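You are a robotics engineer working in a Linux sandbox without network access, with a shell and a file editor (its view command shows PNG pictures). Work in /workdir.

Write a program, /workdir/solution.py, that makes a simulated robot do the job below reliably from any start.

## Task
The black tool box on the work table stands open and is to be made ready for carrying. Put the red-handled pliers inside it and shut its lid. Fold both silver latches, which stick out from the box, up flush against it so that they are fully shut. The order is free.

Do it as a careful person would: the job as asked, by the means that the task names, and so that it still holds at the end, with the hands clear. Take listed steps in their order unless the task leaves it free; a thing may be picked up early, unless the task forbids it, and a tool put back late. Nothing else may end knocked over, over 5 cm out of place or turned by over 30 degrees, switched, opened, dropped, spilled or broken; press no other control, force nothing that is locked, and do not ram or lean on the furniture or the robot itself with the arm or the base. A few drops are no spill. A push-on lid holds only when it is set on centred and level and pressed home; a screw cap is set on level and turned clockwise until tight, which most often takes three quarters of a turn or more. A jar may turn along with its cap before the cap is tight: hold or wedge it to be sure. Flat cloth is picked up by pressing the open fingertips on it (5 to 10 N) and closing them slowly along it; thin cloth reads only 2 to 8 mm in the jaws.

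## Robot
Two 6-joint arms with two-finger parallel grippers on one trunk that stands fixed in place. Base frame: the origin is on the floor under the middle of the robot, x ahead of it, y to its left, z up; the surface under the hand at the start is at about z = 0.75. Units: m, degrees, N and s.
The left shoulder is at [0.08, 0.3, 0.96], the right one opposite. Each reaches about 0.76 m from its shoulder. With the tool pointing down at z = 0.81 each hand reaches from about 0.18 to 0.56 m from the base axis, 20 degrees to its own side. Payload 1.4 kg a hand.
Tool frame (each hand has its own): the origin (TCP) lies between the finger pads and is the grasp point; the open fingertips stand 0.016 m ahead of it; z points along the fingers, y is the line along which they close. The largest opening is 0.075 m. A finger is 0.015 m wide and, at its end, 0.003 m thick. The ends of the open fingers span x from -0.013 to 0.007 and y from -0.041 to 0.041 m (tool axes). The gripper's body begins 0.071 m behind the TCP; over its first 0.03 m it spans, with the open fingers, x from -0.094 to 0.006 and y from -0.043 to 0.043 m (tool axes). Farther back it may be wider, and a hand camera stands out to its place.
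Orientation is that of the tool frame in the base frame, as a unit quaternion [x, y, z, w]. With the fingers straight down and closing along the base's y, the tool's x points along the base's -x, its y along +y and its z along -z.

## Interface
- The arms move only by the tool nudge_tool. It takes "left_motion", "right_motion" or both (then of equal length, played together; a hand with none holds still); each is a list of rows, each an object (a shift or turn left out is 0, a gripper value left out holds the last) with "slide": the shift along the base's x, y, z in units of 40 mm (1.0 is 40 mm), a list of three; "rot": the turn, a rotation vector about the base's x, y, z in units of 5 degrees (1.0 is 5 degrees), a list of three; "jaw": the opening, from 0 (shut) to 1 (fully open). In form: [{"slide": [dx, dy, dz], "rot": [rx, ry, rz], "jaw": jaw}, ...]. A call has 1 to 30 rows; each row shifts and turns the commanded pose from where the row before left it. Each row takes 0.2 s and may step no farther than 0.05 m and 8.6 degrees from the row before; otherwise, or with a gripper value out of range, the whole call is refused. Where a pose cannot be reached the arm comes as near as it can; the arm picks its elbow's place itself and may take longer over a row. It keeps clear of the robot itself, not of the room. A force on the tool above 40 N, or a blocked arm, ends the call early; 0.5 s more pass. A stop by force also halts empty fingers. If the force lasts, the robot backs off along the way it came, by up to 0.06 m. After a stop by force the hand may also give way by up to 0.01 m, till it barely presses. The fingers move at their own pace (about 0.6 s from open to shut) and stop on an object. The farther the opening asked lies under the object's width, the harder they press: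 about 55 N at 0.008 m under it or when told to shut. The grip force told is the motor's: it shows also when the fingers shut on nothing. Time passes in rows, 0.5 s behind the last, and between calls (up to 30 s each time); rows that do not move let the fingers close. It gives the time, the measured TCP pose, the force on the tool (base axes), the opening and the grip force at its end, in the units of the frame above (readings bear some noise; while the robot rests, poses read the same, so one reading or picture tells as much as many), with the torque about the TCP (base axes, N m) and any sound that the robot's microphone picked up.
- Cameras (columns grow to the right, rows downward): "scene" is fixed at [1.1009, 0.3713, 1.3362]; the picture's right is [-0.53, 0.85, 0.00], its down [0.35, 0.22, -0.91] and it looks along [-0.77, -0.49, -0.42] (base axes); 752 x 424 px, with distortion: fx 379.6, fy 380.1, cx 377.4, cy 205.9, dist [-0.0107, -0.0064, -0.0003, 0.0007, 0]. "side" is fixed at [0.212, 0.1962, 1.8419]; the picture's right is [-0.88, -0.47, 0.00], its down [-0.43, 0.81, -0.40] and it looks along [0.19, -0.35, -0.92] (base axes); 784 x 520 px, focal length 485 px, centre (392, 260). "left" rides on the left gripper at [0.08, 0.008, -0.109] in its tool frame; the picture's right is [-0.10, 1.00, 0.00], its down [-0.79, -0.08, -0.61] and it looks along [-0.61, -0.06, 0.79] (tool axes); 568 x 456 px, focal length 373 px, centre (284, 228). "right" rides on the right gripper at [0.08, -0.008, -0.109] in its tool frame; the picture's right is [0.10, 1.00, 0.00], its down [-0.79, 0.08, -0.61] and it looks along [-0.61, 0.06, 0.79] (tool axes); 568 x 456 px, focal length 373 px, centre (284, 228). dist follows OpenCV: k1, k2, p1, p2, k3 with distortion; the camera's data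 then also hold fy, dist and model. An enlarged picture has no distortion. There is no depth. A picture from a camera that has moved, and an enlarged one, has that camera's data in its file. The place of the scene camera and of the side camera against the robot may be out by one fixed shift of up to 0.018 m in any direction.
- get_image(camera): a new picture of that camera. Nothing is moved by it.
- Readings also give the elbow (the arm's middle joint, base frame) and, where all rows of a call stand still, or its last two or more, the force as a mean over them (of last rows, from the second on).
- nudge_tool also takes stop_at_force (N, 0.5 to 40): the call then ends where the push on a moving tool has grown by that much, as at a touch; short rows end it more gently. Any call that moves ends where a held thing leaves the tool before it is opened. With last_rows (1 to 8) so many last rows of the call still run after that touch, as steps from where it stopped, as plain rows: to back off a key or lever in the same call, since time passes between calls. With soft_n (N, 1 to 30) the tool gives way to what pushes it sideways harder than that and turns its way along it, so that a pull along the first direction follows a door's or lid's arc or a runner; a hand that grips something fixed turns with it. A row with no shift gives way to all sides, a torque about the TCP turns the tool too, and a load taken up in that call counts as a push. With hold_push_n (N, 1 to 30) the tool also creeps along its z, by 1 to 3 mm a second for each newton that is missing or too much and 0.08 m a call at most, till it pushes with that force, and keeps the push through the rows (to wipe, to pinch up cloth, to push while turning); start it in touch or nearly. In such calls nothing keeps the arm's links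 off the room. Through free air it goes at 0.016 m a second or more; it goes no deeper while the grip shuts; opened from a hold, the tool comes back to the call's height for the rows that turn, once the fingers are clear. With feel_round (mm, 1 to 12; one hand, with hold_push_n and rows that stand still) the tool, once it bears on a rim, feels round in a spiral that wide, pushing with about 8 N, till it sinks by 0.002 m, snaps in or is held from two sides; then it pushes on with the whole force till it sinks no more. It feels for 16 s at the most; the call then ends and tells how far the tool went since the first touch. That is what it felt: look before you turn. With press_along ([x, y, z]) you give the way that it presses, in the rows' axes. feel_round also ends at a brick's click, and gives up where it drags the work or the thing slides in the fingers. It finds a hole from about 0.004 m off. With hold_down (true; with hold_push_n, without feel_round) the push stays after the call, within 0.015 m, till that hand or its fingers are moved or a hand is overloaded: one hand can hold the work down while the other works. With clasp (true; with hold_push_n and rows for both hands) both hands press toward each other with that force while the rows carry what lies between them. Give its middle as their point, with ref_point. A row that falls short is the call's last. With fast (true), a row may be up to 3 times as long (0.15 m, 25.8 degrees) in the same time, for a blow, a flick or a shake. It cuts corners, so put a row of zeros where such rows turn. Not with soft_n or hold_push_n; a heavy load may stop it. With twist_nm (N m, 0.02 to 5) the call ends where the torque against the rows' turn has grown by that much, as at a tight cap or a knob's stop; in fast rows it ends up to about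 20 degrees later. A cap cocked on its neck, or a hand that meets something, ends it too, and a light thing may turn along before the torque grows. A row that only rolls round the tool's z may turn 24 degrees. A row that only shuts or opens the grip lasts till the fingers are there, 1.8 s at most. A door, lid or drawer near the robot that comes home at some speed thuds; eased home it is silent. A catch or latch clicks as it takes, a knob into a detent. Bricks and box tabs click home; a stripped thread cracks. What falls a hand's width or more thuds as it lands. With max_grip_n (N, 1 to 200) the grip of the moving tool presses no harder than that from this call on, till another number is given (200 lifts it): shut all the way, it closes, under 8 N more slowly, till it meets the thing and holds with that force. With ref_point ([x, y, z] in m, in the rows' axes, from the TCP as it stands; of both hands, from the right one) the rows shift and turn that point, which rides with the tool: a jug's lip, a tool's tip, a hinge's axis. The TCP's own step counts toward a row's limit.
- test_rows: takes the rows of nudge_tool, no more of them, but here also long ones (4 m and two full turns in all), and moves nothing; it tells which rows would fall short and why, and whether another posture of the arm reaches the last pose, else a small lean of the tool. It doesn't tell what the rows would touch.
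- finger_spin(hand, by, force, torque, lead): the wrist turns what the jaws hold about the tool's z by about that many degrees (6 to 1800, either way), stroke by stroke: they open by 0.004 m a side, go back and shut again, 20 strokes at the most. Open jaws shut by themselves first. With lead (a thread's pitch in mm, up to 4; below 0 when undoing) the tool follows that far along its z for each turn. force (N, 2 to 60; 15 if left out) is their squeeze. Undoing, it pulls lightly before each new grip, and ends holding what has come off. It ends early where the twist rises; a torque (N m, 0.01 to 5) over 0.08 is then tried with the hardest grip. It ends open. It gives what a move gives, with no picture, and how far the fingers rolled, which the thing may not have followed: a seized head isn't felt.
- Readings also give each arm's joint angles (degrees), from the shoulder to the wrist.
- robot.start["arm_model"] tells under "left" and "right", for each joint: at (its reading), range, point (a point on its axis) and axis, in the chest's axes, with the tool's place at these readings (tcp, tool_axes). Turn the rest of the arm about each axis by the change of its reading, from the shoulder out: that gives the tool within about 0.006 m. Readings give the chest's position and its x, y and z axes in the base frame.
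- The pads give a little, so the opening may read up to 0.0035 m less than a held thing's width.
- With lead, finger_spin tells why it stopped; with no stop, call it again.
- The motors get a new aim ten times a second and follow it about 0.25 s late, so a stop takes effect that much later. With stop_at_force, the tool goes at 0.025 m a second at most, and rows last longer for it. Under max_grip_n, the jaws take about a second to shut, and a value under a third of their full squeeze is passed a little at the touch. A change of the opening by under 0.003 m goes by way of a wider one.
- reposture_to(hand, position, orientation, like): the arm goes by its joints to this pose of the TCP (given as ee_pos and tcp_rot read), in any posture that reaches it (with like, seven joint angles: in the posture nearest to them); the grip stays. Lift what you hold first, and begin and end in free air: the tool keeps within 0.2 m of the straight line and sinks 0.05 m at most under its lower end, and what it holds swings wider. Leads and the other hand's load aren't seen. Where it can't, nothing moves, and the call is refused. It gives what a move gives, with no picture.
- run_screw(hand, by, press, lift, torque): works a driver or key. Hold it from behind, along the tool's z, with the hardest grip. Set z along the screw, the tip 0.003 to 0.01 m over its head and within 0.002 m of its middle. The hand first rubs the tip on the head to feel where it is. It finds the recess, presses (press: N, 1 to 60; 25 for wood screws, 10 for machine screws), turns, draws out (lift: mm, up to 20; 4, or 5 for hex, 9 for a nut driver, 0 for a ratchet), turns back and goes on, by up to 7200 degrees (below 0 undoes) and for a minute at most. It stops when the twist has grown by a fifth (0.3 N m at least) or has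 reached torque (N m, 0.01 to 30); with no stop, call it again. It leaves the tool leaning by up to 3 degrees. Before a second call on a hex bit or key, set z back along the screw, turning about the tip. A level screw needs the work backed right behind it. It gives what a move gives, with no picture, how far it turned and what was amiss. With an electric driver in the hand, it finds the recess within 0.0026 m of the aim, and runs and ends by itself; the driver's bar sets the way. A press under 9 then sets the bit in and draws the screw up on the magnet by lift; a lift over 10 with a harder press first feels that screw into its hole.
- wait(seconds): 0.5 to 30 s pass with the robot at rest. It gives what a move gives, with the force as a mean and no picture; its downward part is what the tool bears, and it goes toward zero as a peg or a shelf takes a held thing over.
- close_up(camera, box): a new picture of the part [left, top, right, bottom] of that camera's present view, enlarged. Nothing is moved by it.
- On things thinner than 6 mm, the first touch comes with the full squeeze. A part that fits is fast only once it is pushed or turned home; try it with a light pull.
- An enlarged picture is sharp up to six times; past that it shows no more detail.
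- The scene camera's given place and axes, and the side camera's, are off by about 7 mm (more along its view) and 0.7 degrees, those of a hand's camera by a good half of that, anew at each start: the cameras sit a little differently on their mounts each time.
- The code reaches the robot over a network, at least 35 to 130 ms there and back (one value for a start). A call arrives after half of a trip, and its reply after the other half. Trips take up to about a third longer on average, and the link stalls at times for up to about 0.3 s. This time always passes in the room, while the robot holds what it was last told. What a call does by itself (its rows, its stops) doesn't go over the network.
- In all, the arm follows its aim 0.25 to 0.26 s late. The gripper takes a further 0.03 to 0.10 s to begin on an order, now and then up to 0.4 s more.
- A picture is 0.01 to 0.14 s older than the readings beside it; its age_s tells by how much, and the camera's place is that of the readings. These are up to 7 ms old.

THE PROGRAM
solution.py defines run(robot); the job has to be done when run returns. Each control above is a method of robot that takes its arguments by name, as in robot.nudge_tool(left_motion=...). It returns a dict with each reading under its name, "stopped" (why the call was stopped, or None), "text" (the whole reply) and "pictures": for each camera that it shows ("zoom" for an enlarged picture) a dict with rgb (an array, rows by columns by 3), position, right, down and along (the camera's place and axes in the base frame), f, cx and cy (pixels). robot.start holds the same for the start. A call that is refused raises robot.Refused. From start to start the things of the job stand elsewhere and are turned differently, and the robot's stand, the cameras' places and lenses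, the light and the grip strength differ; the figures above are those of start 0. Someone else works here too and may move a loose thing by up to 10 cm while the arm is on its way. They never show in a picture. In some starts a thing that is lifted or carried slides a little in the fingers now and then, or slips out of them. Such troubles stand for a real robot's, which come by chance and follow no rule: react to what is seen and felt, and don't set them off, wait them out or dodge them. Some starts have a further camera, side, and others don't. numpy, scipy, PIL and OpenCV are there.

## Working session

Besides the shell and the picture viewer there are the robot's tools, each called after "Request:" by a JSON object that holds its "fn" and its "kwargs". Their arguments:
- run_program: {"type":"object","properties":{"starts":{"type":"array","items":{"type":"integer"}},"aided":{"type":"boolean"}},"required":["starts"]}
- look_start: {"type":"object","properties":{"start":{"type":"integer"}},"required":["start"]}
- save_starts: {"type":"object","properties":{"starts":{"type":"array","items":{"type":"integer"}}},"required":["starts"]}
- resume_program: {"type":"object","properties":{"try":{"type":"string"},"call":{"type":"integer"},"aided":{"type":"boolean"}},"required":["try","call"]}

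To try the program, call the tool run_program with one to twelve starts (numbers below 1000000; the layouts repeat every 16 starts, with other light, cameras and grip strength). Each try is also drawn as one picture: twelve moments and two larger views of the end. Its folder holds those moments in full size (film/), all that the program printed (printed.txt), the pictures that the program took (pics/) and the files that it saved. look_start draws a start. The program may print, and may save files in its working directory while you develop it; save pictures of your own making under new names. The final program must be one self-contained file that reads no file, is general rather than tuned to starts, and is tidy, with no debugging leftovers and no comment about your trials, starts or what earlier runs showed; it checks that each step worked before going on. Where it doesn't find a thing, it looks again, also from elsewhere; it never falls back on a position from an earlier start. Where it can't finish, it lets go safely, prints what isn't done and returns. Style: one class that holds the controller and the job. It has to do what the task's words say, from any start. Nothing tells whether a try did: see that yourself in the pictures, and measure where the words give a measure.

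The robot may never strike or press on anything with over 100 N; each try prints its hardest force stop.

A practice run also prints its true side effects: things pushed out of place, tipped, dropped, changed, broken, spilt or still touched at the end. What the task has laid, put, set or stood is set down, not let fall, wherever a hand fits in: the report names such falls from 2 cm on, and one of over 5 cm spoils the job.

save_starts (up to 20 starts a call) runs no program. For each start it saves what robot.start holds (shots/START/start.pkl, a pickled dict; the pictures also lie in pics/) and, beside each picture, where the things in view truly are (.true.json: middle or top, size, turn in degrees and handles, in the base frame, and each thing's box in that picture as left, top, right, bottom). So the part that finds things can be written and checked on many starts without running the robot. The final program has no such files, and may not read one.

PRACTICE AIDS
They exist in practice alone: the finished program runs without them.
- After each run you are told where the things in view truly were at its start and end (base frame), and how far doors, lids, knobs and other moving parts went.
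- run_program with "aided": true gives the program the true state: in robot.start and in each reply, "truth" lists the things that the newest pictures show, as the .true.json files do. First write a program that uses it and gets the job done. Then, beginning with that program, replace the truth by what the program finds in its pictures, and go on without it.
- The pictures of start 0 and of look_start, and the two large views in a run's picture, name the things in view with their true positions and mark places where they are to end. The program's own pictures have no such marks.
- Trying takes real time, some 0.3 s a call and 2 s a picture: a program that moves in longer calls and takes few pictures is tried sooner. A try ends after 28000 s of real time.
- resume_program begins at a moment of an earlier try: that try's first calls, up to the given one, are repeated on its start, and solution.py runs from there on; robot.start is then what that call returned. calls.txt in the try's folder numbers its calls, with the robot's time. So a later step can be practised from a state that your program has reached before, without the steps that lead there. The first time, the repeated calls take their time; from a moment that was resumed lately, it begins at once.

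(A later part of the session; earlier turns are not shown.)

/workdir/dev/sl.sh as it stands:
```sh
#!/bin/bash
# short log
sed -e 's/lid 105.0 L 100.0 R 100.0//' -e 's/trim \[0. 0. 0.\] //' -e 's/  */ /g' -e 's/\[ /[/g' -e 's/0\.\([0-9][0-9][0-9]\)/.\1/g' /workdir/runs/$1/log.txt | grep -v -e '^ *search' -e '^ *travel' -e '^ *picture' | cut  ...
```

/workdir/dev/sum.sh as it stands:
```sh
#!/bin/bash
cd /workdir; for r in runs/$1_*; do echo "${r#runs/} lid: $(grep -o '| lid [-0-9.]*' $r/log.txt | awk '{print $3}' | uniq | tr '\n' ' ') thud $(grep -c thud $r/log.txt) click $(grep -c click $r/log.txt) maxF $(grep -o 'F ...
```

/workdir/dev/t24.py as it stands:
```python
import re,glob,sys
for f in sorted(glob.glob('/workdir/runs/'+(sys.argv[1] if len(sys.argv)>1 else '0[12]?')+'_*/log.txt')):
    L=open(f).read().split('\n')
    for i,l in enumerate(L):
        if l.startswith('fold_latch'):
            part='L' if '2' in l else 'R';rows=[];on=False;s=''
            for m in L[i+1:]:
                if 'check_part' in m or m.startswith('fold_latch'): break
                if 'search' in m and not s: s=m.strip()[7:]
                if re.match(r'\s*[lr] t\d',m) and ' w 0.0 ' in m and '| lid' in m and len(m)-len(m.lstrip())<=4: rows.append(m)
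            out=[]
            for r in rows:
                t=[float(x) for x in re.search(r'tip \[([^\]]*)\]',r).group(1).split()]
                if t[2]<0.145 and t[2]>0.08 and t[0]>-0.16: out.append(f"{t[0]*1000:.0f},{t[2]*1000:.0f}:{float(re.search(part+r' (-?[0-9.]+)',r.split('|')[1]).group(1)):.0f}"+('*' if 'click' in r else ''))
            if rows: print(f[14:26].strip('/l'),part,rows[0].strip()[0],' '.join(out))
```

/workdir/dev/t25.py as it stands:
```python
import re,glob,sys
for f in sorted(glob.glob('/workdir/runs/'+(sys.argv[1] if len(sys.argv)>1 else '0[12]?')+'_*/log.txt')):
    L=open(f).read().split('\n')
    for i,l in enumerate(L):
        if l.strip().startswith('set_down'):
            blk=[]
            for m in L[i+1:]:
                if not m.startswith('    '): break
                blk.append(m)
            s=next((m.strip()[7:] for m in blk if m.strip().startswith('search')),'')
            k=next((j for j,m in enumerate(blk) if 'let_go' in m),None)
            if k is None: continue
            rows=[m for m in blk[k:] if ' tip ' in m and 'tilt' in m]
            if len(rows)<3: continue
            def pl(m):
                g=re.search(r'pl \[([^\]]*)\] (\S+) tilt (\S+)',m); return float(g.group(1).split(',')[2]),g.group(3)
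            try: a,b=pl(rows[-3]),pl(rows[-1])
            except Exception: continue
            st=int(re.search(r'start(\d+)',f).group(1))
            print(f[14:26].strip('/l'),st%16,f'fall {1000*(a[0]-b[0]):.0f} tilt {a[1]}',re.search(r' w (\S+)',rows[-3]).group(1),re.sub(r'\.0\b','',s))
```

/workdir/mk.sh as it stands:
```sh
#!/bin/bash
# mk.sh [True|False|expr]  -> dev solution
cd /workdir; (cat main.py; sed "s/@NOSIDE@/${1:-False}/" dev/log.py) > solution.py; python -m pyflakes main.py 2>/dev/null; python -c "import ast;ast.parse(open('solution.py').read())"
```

Request:
{"fn": "run_program", "kwargs": {"starts": [226,242,258,274,244,245], "aided": true}}

```text
start 226: the program ran to its end; ended at 279 s after 136 calls; force stops 0; side effects: none; picture: runs/028_start226/film.png
truly, at the start (base frame, m): pliers middle [0.334, -0.149, 0.758], turned -129.0 degrees; tool box top [0.622, 0.07, 0.76], turned -135.0 degrees; tool box lid middle [0.742, -0.059, 0.975], turned to 105.0 degrees (shut 0.0, open 105.0); left catch middle [0.607, 0.236, 0.841], turned to 100.0 degrees (shut 0.0, open 100.0); right catch middle [0.452, 0.081, 0.835], turned to 100.0 degrees (shut 0.0, open 100.0); screw middle [0.537, -0.221, 0.821], turned -135.0 degrees; chair seat middle [0.538, -0.492, 0.79], turned -135.0 degrees; tool box middle [0.621, 0.069, 0.82], turned -135.0 degrees; washer middle [0.731, -0.283, 0.751], turned -135.0 degrees; screw middle [0.74, -0.206, 0.77], turned -131.0 degrees; screw middle [0.757, -0.247, 0.766], turned -138.0 degrees; screw middle [0.749, -0.2, 0.771], turned -158.0 degrees; screw middle [0.758, -0.225, 0.769], turned 87.0 degrees; screw middle [0.772, -0.237, 0.766], turned 21.0 degrees; screw middle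 [0.765, -0.2, 0.766], turned 86.0 degrees; screw middle [0.779, -0.253, 0.766], turned 165.0 degrees
truly, at the end (base frame, m): tool box lid middle [0.615, 0.073, 0.921], turned to -0.0 degrees (shut 0.0, open 105.0); left catch middle [0.613, 0.231, 0.872], turned to 0.1 degrees (shut 0.0, open 100.0); right catch middle [0.458, 0.075, 0.869], turned to 0.0 degrees (shut 0.0, open 100.0); flat screwdriver middle [0.336, -0.679, 0.764], turned -39.0 degrees; chair seat middle [0.538, -0.492, 0.79], turned -135.0 degrees; screw middle [0.537, -0.221, 0.821], turned -135.0 degrees; screw middle [0.622, -0.316, 0.821], turned -135.0 degrees
truly, parts that move: tool box lid turns from 0 (shut) to 105 (open) degrees: 105 at the start, -0 to 105 on the way, -0 at the end; left catch turns from 0 (shut) to 100 (open) degrees: 100 at the start, 0.1 to 100 on the way, 0.1 at the end; right catch turns from 0 (shut) to 100 (open) degrees: 100 at the start, 0 to 100 on the way, 0 at the end
Done: the pliers are in the box, and its lid and both latches are shut.
t 279.2 cpu 96

start 242: the program ran to its end; ended at 255 s after 107 calls; force stops 0; side effects: none; picture: runs/028_start242/film.png
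truly, at the start (base frame, m): pliers middle [0.334, -0.149, 0.758], turned -129.0 degrees; tool box top [0.622, 0.07, 0.76], turned -135.0 degrees; tool box lid middle [0.742, -0.059, 0.975], turned to 105.0 degrees (shut 0.0, open 105.0); left catch middle [0.607, 0.236, 0.841], turned to 100.0 degrees (shut 0.0, open 100.0); right catch middle [0.452, 0.081, 0.835], turned to 100.0 degrees (shut 0.0, open 100.0); screw middle [0.537, -0.221, 0.821], turned -135.0 degrees; screw middle [0.622, -0.316, 0.821], turned -135.0 degrees; chair seat middle [0.538, -0.492, 0.79], turned -135.0 degrees; tool box middle [0.621, 0.069, 0.82], turned -135.0 degrees; screw middle [0.71, -0.404, 0.821], turned -135.0 degrees; screw middle [0.779, -0.253, 0.766], turned 165.0 degrees; screw tray middle [0.771, -0.207, 0.77], turned -135.0 degrees; washer middle [0.794, -0.245, 0.763], turned -95.0 degrees; screw middle [0.801, -0.264, 0.766], turned 123.0 degrees; screw middle [0.801, -0.253, 0.766], turned -41.0 degrees; screw middle [0.809, -0.233, 0.766], turned 89.0 degrees
truly, at the end (base frame, m): tool box lid middle [0.614, 0.072, 0.921], turned to -0.0 degrees (shut 0.0, open 105.0); left catch middle [0.611, 0.23, 0.872], turned to 0.1 degrees (shut 0.0, open 100.0); right catch middle [0.457, 0.073, 0.869], turned to 0.0 degrees (shut 0.0, open 100.0); flat screwdriver middle [0.336, -0.679, 0.764], turned -39.0 degrees; chair seat middle [0.538, -0.492, 0.79], turned -135.0 degrees; tension knob middle [0.159, -0.78, 0.846], turned to 720.0 degrees (shut 0.0, open 2160.0); screw middle [0.537, -0.221, 0.821], turned -135.0 degrees; screw middle [0.622, -0.316, 0.821], turned -135.0 degrees; rocking housing middle [0.201, -0.816, 0.809], turned to -0.0 degrees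 (shut 0.0, open 12.0)
truly, parts that move: tool box lid turns from 0 (shut) to 105 (open) degrees: 105 at the start, -0 to 105 on the way, -0 at the end; left catch turns from 0 (shut) to 100 (open) degrees: 100 at the start, 0.1 to 100 on the way, 0.1 at the end; right catch turns from 0 (shut) to 100 (open) degrees: 100 at the start, 0 to 100 on the way, 0 at the end; rocking housing turns from 0 (shut) to 12 (open) degrees: -0 at the start, -0 to -0 on the way, -0 at the end; tension knob turns from 0 (shut) to 2160 (open) degrees: 720 at the start, 720 to 720 on the way, 720 at the end
Done: the pliers are in the box, and its lid and both latches are shut.
t 254.8 cpu 91

start 258: the program ran to its end; ended at 290 s after 125 calls; force stops 0; side effects: none; picture: runs/028_start258/film.png
truly, at the start (base frame, m): pliers middle [0.334, -0.149, 0.758], turned -129.0 degrees; tool box top [0.622, 0.07, 0.76], turned -135.0 degrees; tool box lid middle [0.742, -0.059, 0.975], turned to 105.0 degrees (shut 0.0, open 105.0); left catch middle [0.607, 0.236, 0.841], turned to 100.0 degrees (shut 0.0, open 100.0); right catch middle [0.452, 0.081, 0.835], turned to 100.0 degrees (shut 0.0, open 100.0); screw middle [0.537, -0.221, 0.821], turned -135.0 degrees; screw middle [0.622, -0.316, 0.821], turned -135.0 degrees; chair seat middle [0.538, -0.492, 0.79], turned -135.0 degrees; tool box middle [0.621, 0.069, 0.82], turned -135.0 degrees; screw middle [0.71, -0.404, 0.821], turned -135.0 degrees; washer middle [0.731, -0.283, 0.751], turned -135.0 degrees; screw middle [0.753, -0.229, 0.766], turned -109.0 degrees; screw middle [0.757, -0.247, 0.766], turned -138.0 degrees; screw middle [0.749, -0.2, 0.771], turned -158.0 degrees; screw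 middle [0.758, -0.225, 0.769], turned 87.0 degrees; screw middle [0.772, -0.237, 0.766], turned 21.0 degrees
truly, at the end (base frame, m): tool box lid middle [0.615, 0.073, 0.921], turned to -0.0 degrees (shut 0.0, open 105.0); left catch middle [0.613, 0.231, 0.872], turned to 0.1 degrees (shut 0.0, open 100.0); right catch middle [0.458, 0.075, 0.869], turned to 0.0 degrees (shut 0.0, open 100.0); flat screwdriver middle [0.336, -0.679, 0.764], turned -39.0 degrees; chair seat middle [0.538, -0.492, 0.79], turned -135.0 degrees; tension knob middle [0.159, -0.78, 0.846], turned to 720.0 degrees (shut 0.0, open 2160.0); gas lift column middle [0.221, -0.834, 1.078], slid to 0.1 (shut 0.0, open 0.1); screw middle [0.537, -0.221, 0.821], turned -135.0 degrees; screw middle [0.622, -0.316, 0.821], turned -135.0 degrees; rocking housing middle [0.201, -0.816, 0.809], turned to -0.0 degrees (shut 0.0, open 12.0)
truly, parts that move: tool box lid turns from 0 (shut) to 105 (open) degrees: 105 at the start, -0 to 105 on the way, -0 at the end; left catch turns from 0 (shut) to 100 (open) degrees: 100 at the start, 0.1 to 100 on the way, 0.1 at the end; right catch turns from 0 (shut) to 100 (open) degrees: 100 at the start, 0 to 100 on the way, 0 at the end; tension knob turns from 0 (shut) to 2160 (open) degrees: 720 at the start, 720 to 720 on the way, 720 at the end; gas lift column slides from 0 (shut) to 100 (open) mm: 100 at the start, 100 to 100 on the way, 100 at the end; rocking housing turns from 0 (shut) to 12 (open) degrees: -0 at the start, -0 to -0 on the way, -0 at the end
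Trying again: the pliers have moved.
Done: the pliers are in the box, and its lid and both latches are shut.
t 290.2 cpu 107

start 274: the program ran to its end; ended at 345 s after 153 calls; force stops 0; side effects: none; picture: runs/028_start274/film.png
truly, at the start (base frame, m): pliers middle [0.334, -0.149, 0.758], turned -129.0 degrees; tool box top [0.622, 0.07, 0.76], turned -135.0 degrees; tool box lid middle [0.742, -0.059, 0.975], turned to 105.0 degrees (shut 0.0, open 105.0); left catch middle [0.607, 0.236, 0.841], turned to 100.0 degrees (shut 0.0, open 100.0); right catch middle [0.452, 0.081, 0.835], turned to 100.0 degrees (shut 0.0, open 100.0); screw middle [0.537, -0.221, 0.821], turned -135.0 degrees; screw middle [0.622, -0.316, 0.821], turned -135.0 degrees; chair seat middle [0.538, -0.492, 0.79], turned -135.0 degrees; tool box middle [0.621, 0.069, 0.82], turned -135.0 degrees; screw middle [0.71, -0.404, 0.821], turned -135.0 degrees; screw middle [0.713, -0.192, 0.769], turned 156.0 degrees; washer middle [0.731, -0.283, 0.751], turned -135.0 degrees; screw middle [0.732, -0.197, 0.771], turned -19.0 degrees; screw middle [0.74, -0.206, 0.77], turned -131.0 degrees; flat screwdriver middle [0.336, -0.679, 0.764], turned -39.0 degrees; screw middle [0.753, -0.229, 0.766], turned -109.0 degrees
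truly, at the end (base frame, m): tool box lid middle [0.615, 0.072, 0.921], turned to -0.0 degrees (shut 0.0, open 105.0); left catch middle [0.612, 0.23, 0.872], turned to 0.1 degrees (shut 0.0, open 100.0); right catch middle [0.458, 0.074, 0.869], turned to 0.0 degrees (shut 0.0, open 100.0); flat screwdriver middle [0.336, -0.679, 0.764], turned -39.0 degrees; chair seat middle [0.538, -0.492, 0.79], turned -135.0 degrees; gas lift column middle [0.221, -0.834, 1.078], slid to 0.1 (shut 0.0, open 0.1); screw middle [0.622, -0.316, 0.821], turned -135.0 degrees; rocking housing middle [0.201, -0.816, 0.809], turned to -0.0 degrees (shut 0.0, open 12.0)
truly, parts that move: tool box lid turns from 0 (shut) to 105 (open) degrees: 105 at the start, -0 to 105 on the way, -0 at the end; left catch turns from 0 (shut) to 100 (open) degrees: 100 at the start, 0.1 to 100 on the way, 0.1 at the end; right catch turns from 0 (shut) to 100 (open) degrees: 100 at the start, 0 to 100 on the way, 0 at the end; tension knob turns from 0 (shut) to 2160 (open) degrees: 720 at the start, 720 to 720 on the way, 720 at the end; gas lift column slides from 0 (shut) to 100 (open) mm: 100 at the start, 100 to 100 on the way, 100 at the end; rocking housing turns from 0 (shut) to 12 (open) degrees: -0 at the start, -0 to -0 on the way, -0 at the end
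Trying again: the pliers have moved.
Done: the pliers are in the box, and its lid and both latches are shut.
t 345.0 cpu 132

start 244: the program ran to its end; ended at 329 s after 149 calls; force stops 0; side effects: none; picture: runs/028_start244/film.png
truly, at the start (base frame, m): pliers middle [0.287, -0.126, 0.758], turned -174.0 degrees; tool box top [0.658, 0.034, 0.76], turned -135.0 degrees; tool box lid middle [0.778, -0.095, 0.975], turned to 105.0 degrees (shut 0.0, open 105.0); left catch middle [0.642, 0.201, 0.841], turned to 100.0 degrees (shut 0.0, open 100.0); right catch middle [0.487, 0.045, 0.835], turned to 100.0 degrees (shut 0.0, open 100.0); screw middle [0.573, -0.256, 0.821], turned -135.0 degrees; screw middle [0.658, -0.351, 0.821], turned -135.0 degrees; chair seat middle [0.573, -0.527, 0.79], turned -135.0 degrees; tool box middle [0.656, 0.033, 0.82], turned -135.0 degrees; screw middle [0.745, -0.44, 0.821], turned -135.0 degrees; flat screwdriver middle [0.372, -0.714, 0.764], turned -39.0 degrees; screw middle [0.794, -0.26, 0.769], turned 87.0 degrees; screw middle [0.8, -0.235, 0.766], turned 86.0 degrees; screw middle [0.807, -0.272, 0.766], turned 21.0 degrees; screw tray middle [0.806, -0.242, 0.77], turned -135.0 degrees; screw middle [0.81, -0.252, 0.767], turned 54.0 degrees
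truly, at the end (base frame, m): tool box lid middle [0.65, 0.037, 0.921], turned to -0.0 degrees (shut 0.0, open 105.0); left catch middle [0.647, 0.195, 0.872], turned to 0.1 degrees (shut 0.0, open 100.0); right catch middle [0.493, 0.038, 0.869], turned to 0.0 degrees (shut 0.0, open 100.0); flat screwdriver middle [0.372, -0.714, 0.764], turned -39.0 degrees; chair seat middle [0.573, -0.527, 0.79], turned -135.0 degrees; screw middle [0.573, -0.256, 0.821], turned -135.0 degrees; tension knob middle [0.195, -0.815, 0.846], turned to 720.0 degrees (shut 0.0, open 2160.0); gas lift column middle [0.256, -0.869, 1.078], slid to 0.1 (shut 0.0, open 0.1); screw middle [0.658, -0.351, 0.821], turned -135.0 degrees; rocking housing middle [0.236, -0.852, 0.809], turned to -0.0 degrees (shut 0.0, open 12.0)
truly, parts that move: tool box lid turns from 0 (shut) to 105 (open) degrees: 105 at the start, -0 to 105 on the way, -0 at the end; left catch turns from 0 (shut) to 100 (open) degrees: 100 at the start, 0.1 to 100 on the way, 0.1 at the end; right catch turns from 0 (shut) to 100 (open) degrees: 100 at the start, 0 to 100 on the way, 0 at the end; tension knob turns from 0 (shut) to 2160 (open) degrees: 720 at the start, 720 to 720 on the way, 720 at the end; gas lift column slides from 0 (shut) to 100 (open) mm: 100 at the start, 100 to 100 on the way, 100 at the end; rocking housing turns from 0 (shut) to 12 (open) degrees: -0 at the start, -0 to -0 on the way, -0 at the end
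Trying again: left hand: stopped in row 10 (left hand): the held thing left the tool; the commanded pose is now the measured one.
Done: the pliers are in the box, and its lid and both latches are shut.
t 329.2 cpu 111

start 245: the program ran to its end; ended at 249 s after 105 calls; force stops 0; side effects: none; picture: runs/028_start245/film.png
truly, at the start (base frame, m): pliers middle [0.298, -0.154, 0.758], turned 14.0 degrees; tool box top [0.622, 0.07, 0.76], turned -135.0 degrees; tool box lid middle [0.742, -0.059, 0.975], turned to 105.0 degrees (shut 0.0, open 105.0); left catch middle [0.607, 0.236, 0.841], turned to 100.0 degrees (shut 0.0, open 100.0); right catch middle [0.452, 0.081, 0.835], turned to 100.0 degrees (shut 0.0, open 100.0); screw middle [0.537, -0.221, 0.821], turned -135.0 degrees; chair seat middle [0.538, -0.492, 0.79], turned -135.0 degrees; tool box middle [0.621, 0.069, 0.82], turned -135.0 degrees; screw middle [0.713, -0.192, 0.769], turned 156.0 degrees; screw middle [0.732, -0.197, 0.771], turned -19.0 degrees; screw middle [0.74, -0.206, 0.77], turned -131.0 degrees; screw middle [0.744, -0.181, 0.767], turned 75.0 degrees; flat screwdriver middle [0.336, -0.679, 0.764], turned -39.0 degrees; screw middle [0.749, -0.2, 0.771], turned -158.0 degrees; screw middle [0.758, -0.225, 0.769], turned 87.0 degrees; screw middle [0.746, -0.16, 0.766], turned 48.0 degrees
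truly, at the end (base frame, m): tool box lid middle [0.615, 0.072, 0.921], turned to -0.0 degrees (shut 0.0, open 105.0); left catch middle [0.613, 0.231, 0.872], turned to 0.1 degrees (shut 0.0, open 100.0); right catch middle [0.458, 0.074, 0.869], turned to 0.0 degrees (shut 0.0, open 100.0); flat screwdriver middle [0.336, -0.679, 0.764], turned -39.0 degrees; chair seat middle [0.538, -0.492, 0.79], turned -135.0 degrees; tension knob middle [0.159, -0.78, 0.846], turned to 720.0 degrees (shut 0.0, open 2160.0); gas lift column middle [0.221, -0.834, 1.078], slid to 0.1 (shut 0.0, open 0.1); screw middle [0.622, -0.316, 0.821], turned -135.0 degrees; rocking housing middle [0.201, -0.816, 0.809], turned to -0.0 degrees (shut 0.0, open 12.0)
truly, parts that move: tool box lid turns from 0 (shut) to 105 (open) degrees: 105 at the start, -0 to 105 on the way, -0 at the end; left catch turns from 0 (shut) to 100 (open) degrees: 100 at the start, 0.1 to 100 on the way, 0.1 at the end; right catch turns from 0 (shut) to 100 (open) degrees: 100 at the start, 0 to 100 on the way, 0 at the end; tension knob turns from 0 (shut) to 2160 (open) degrees: 720 at the start, 720 to 720 on the way, 720 at the end; gas lift column slides from 0 (shut) to 100 (open) mm: 100 at the start, 100 to 100 on the way, 100 at the end; rocking housing turns from 0 (shut) to 12 (open) degrees: -0 at the start, -0 to -0 on the way, -0 at the end
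Done: the pliers are in the box, and its lid and both latches are shut.
t 249.2 cpu 89
```

```bash
cd /workdir; dev/sum.sh 028; python dev/t24.py 028; python dev/t25.py 028; grep -c SURPRISE runs/028_*/log.txt; dev/sl.sh 028_start274 150 | grep -v -E '^ *[lr] t[0-9]' | head -70
```

```text
028_start226 lid: 105.0 38.2 3.7 -0.0  thud 0 click 2 maxF 25 tugs 0 nofit 3 minq  q 0.61
028_start242 lid: 105.0 37.7 3.2 -0.0  thud 1 click 2 maxF 15 tugs 0 nofit 2 minq  q 0.61
028_start244 lid: 105.0 37.2 2.3 -0.0  thud 1 click 2 maxF 16 tugs 0 nofit 4 minq  q 0.63
028_start245 lid: 105.0 36.8 1.9 -0.0  thud 1 click 2 maxF 14 tugs 0 nofit 2 minq  q 0.66
028_start258 lid: 105.0 37.9 3.5 -0.0  thud 1 click 2 maxF 15 tugs 0 nofit 4 minq  q 0.60
028_start274 lid: 105.0 38.8 2.9 -0.0  thud 1 click 2 maxF 18 tugs 1 nofit 6 minq  q 0.67
028_start226 R l -132,113:38 -127,115:31 -124,118:25 -119,121:18 -114,123:10 -110,123:0*
028_start226 L l -131,107:48 -127,110:39 -123,113:33 -118,116:24 -114,118:16 -109,122:0*
028_start242 R l -132,111:24 -128,113:16 -122,117:0*
028_start242 L l -133,106:45 -130,108:40 -125,111:29 -121,114:20 -117,117:0*
028_start244 R l -132,111:30 -128,113:22 -124,117:13 -118,124:0*
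028_start244 L l -134,104:53 -129,108:42 -124,112:29 -119,117:17 -116,119:0*
028_start245 R l -131,113:27 -127,116:20 -122,119:11 -117,122:0*
028_start245 L l -132,107:46 -127,111:35 -122,114:25 -118,118:16 -112,122:0*
028_start258 R l -132,113:37 -127,116:29 -123,118:22 -118,121:14 -113,122:0*
028_start258 L l -134,103:54 -130,106:46 -125,109:36 -120,112:25 -118,114:18 -111,120:0*
028_start274 R l -132,109:27 -128,111:18 -123,115:0*
028_start274 L l -133,107:42 -130,110:33 -125,113:22 -120,117:0*
028_start226 2 fall 8 tilt 28 0.0488 (2.28, 'right', [[37, 47, 46, 34, 2, -36], [37, 70, 50, 17, 1, -36]])
028_start242 2 fall 6 tilt 11 0.0512 (2.32, 'left', [[-36, 45, 44, 62, -17, 103], [-34, 70, 44, 50, -14, 104]])
028_start244 4 fall 17 tilt 31 0.05 (2.11, 'left', [[-33, 48, 42, 48, 8, 99], [-31, 72, 42, 35, 10, 99]])
028_start245 5 fall 8 tilt 13 0.0498 (2.24, 'left', [[-34, 43, 47, 62, 3, 99], [-32, 67, 48, 52, 6, 99]])
028_start258 2 fall 4 tilt 5 0.0504 (2.39, 'left', [[-29, 45, 43, 53, -24, -49], [-28, 68, 47, 40, -22, -49]])
028_start274 2 fall 4 tilt 17 0.0491 (2.24, 'left', [[-34, 43, 47, 59, 2, 93], [-32, 69, 45, 50, 5, 93]])
runs/028_start226/log.txt:1
runs/028_start242/log.txt:1
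runs/028_start244/log.txt:1
runs/028_start245/log.txt:0
runs/028_start258/log.txt:1
runs/028_start274/log.txt:0
find_box []
 observe side True q 0.87 n [1617. 1629. 61. 63.] ang [0. 105. 100. 100.] box [.607 .055 .767] [1.2 -0.5 -44.8] 
 observe scene False q 0.86 n [1578. 1808. 69. 68.] ang [0. 105. 98.5 100. ] box [.611 .069 .771] [1.6 -0.3 -45.1] 
stow_pliers []
 find_pliers []
 spot side score 0.87 shown 1.00 at [.329 -.147 .771] -129.8 spread 1 raised .000
 inspect_pliers ['right']
 observe right False None box [.611 .069 .771] [1.6 -0.3 -45.1] ([-0.0, -0.0, -0.0, -0.0, -0.0, -0.0], [-0.0, 0.0, -0.0])
 spot right score 0.87 shown 1.00 at [.371 -.154 .771] -131.3 spread 2 raised .000
 pick_up []
 sight_box ['right']
 observe right False q 0.69 n [1278. 580. 16. 79.] ang [0. 105. 100. 99.1] box [0.62 .066 .767] [1.8 -0.5 -45.2] ([0.7, 0.9, 1.4, 7.5, -0.9, -1.0], [3
 inspect_pliers ['right']
 observe right False None box [0.62 .066 .767] [1.8 -0.5 -45.2] ([0.7, 0.9, 1.4, 7.5, -0.9, -1.0], [37.0, -4.0, 4.0])
 spot right score 0.92 shown 1.00 at [.346 -.152 .766] -129.5 spread 0 raised .000
 seize ['right']
 sink ['right']
 spot right score 0.87 shown 0.90 at [.295 -.107 .766] -128.9 spread 27 raised .000
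 !! the pliers have moved
 !! the pliers have moved
 !! the pliers have moved
draw_back []
 back_off ['left']
 back_off ['right']
find_box []
 angle lid 105.0
 observe side False q 0.88 n [1617. 1628. 61. 63.] ang [0. 105. 100. 100.] box [0.62 .065 .768] [1.9 -0.5 -45.2] 
 observe scene False q 0.85 n [1578. 1808. 69. 68.] ang [0. 105. 98.6 100. ] box [0.62 .066 .768] [1.8 -0.5 -45.2] 
 angle lid 105.0
stow_pliers []
 find_pliers []
 inspect_pliers ['right']
 observe right False q 0.80 n [623. 0. 0. 128.] ang [0. 105. 100. 96.] box [.621 .067 .768] [1.8 -0.6 -45.2] ([-0.0, 0.8, 1.2, 7.6, -1.6, -1.4], [36.0
 spot right score 0.93 shown 1.00 at [.295 -.108 .766] -128.0 spread 27 raised .000
 pick_up []
 sight_box ['right']
 observe right False q 0.79 n [1528. 1348. 98. 162.] ang [0. 105. 100. 99.6] box [.621 .068 .769] [1.9 -0.5 -45.1] ([0.2, 0.7, -0.7, 10.2, -1.5, -1.2]
 inspect_pliers ['right']
 observe right False None box [.621 .068 .769] [1.9 -0.5 -45.1] ([0.2, 0.7, -0.7, 10.2, -1.5, -1.2], [33.0, -3.0, -5.0])
 spot right score 0.94 shown 1.00 at [.294 -.108 .767] -128.4 spread 27 raised .000
 seize ['right']
 sink ['right']
 spot right score 0.92 shown 1.00 at [.295 -.105 .767] -128.7 spread 27 raised .000
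 settle ['right']
 sink ['right']
 touch_down ['right']
 spot right score 0.82 shown 1.00 at [.296 -.099 .761] -128.8 spread 28 raised -.007
 spot right score 0.86 shown 1.00 at [.292 -.105 .767] -128.6 spread 26 raised .000
 tug ['right']
 back_off ['right']
stow_pliers []
 find_pliers []
 inspect_pliers ['right']
 observe right False None box [.621 .068 .769] [1.9 -0.5 -45.1] ([0.2, 0.7, -0.7, 10.2, -1.5, -1.2], [33.0, -3.0, -5.0])
 spot right score 0.92 shown 1.00 at [.291 -.113 .767] -124.1 spread 0 raised .000
 pick_up []
 sight_box ['left']
 observe left False q 0.73 n [696. 1472. 0. 0.] ang [0. 105. 100. 100.] box [.624 .063 .763] [1.7 -0.6 -45.2] ([-0.1, -0.2, -0.1, 1.7, -0.0, 2.4], [4.
 inspect_pliers ['left']
 observe left False None box [.624 .063 .763] [1.7 -0.6 -45.2] ([-0.1, -0.2, -0.1, 1.7, -0.0, 2.4], [4.0, 2.0, 3.0])
 spot left score 0.90 shown 1.00 at [0.29 -.117 .762] -123.7 spread 0 raised .000
 seize ['left']
 sink ['left']
 spot left score 0.93 shown 0.89 at [.288 -.121 .762] -123.7 spread 0 raised .000
 settle ['left']
 sink ['left']
 touch_down ['left']
 spot left score 0.93 shown 0.95 at [.293 -.115 .768] -123.8 spread 0 raised .006
 spot left score 0.95 shown 0.99 at [.289 -.121 .762] -123.8 spread 0 raised .000
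 lift_out ['left']
```

```bash
cd /workdir && for d in shots/*; do ls $d/pics 2>/dev/null | grep -q side || echo -n "$(basename $d) "; done; echo; ./mk.sh True
```

```text
(no output)
```

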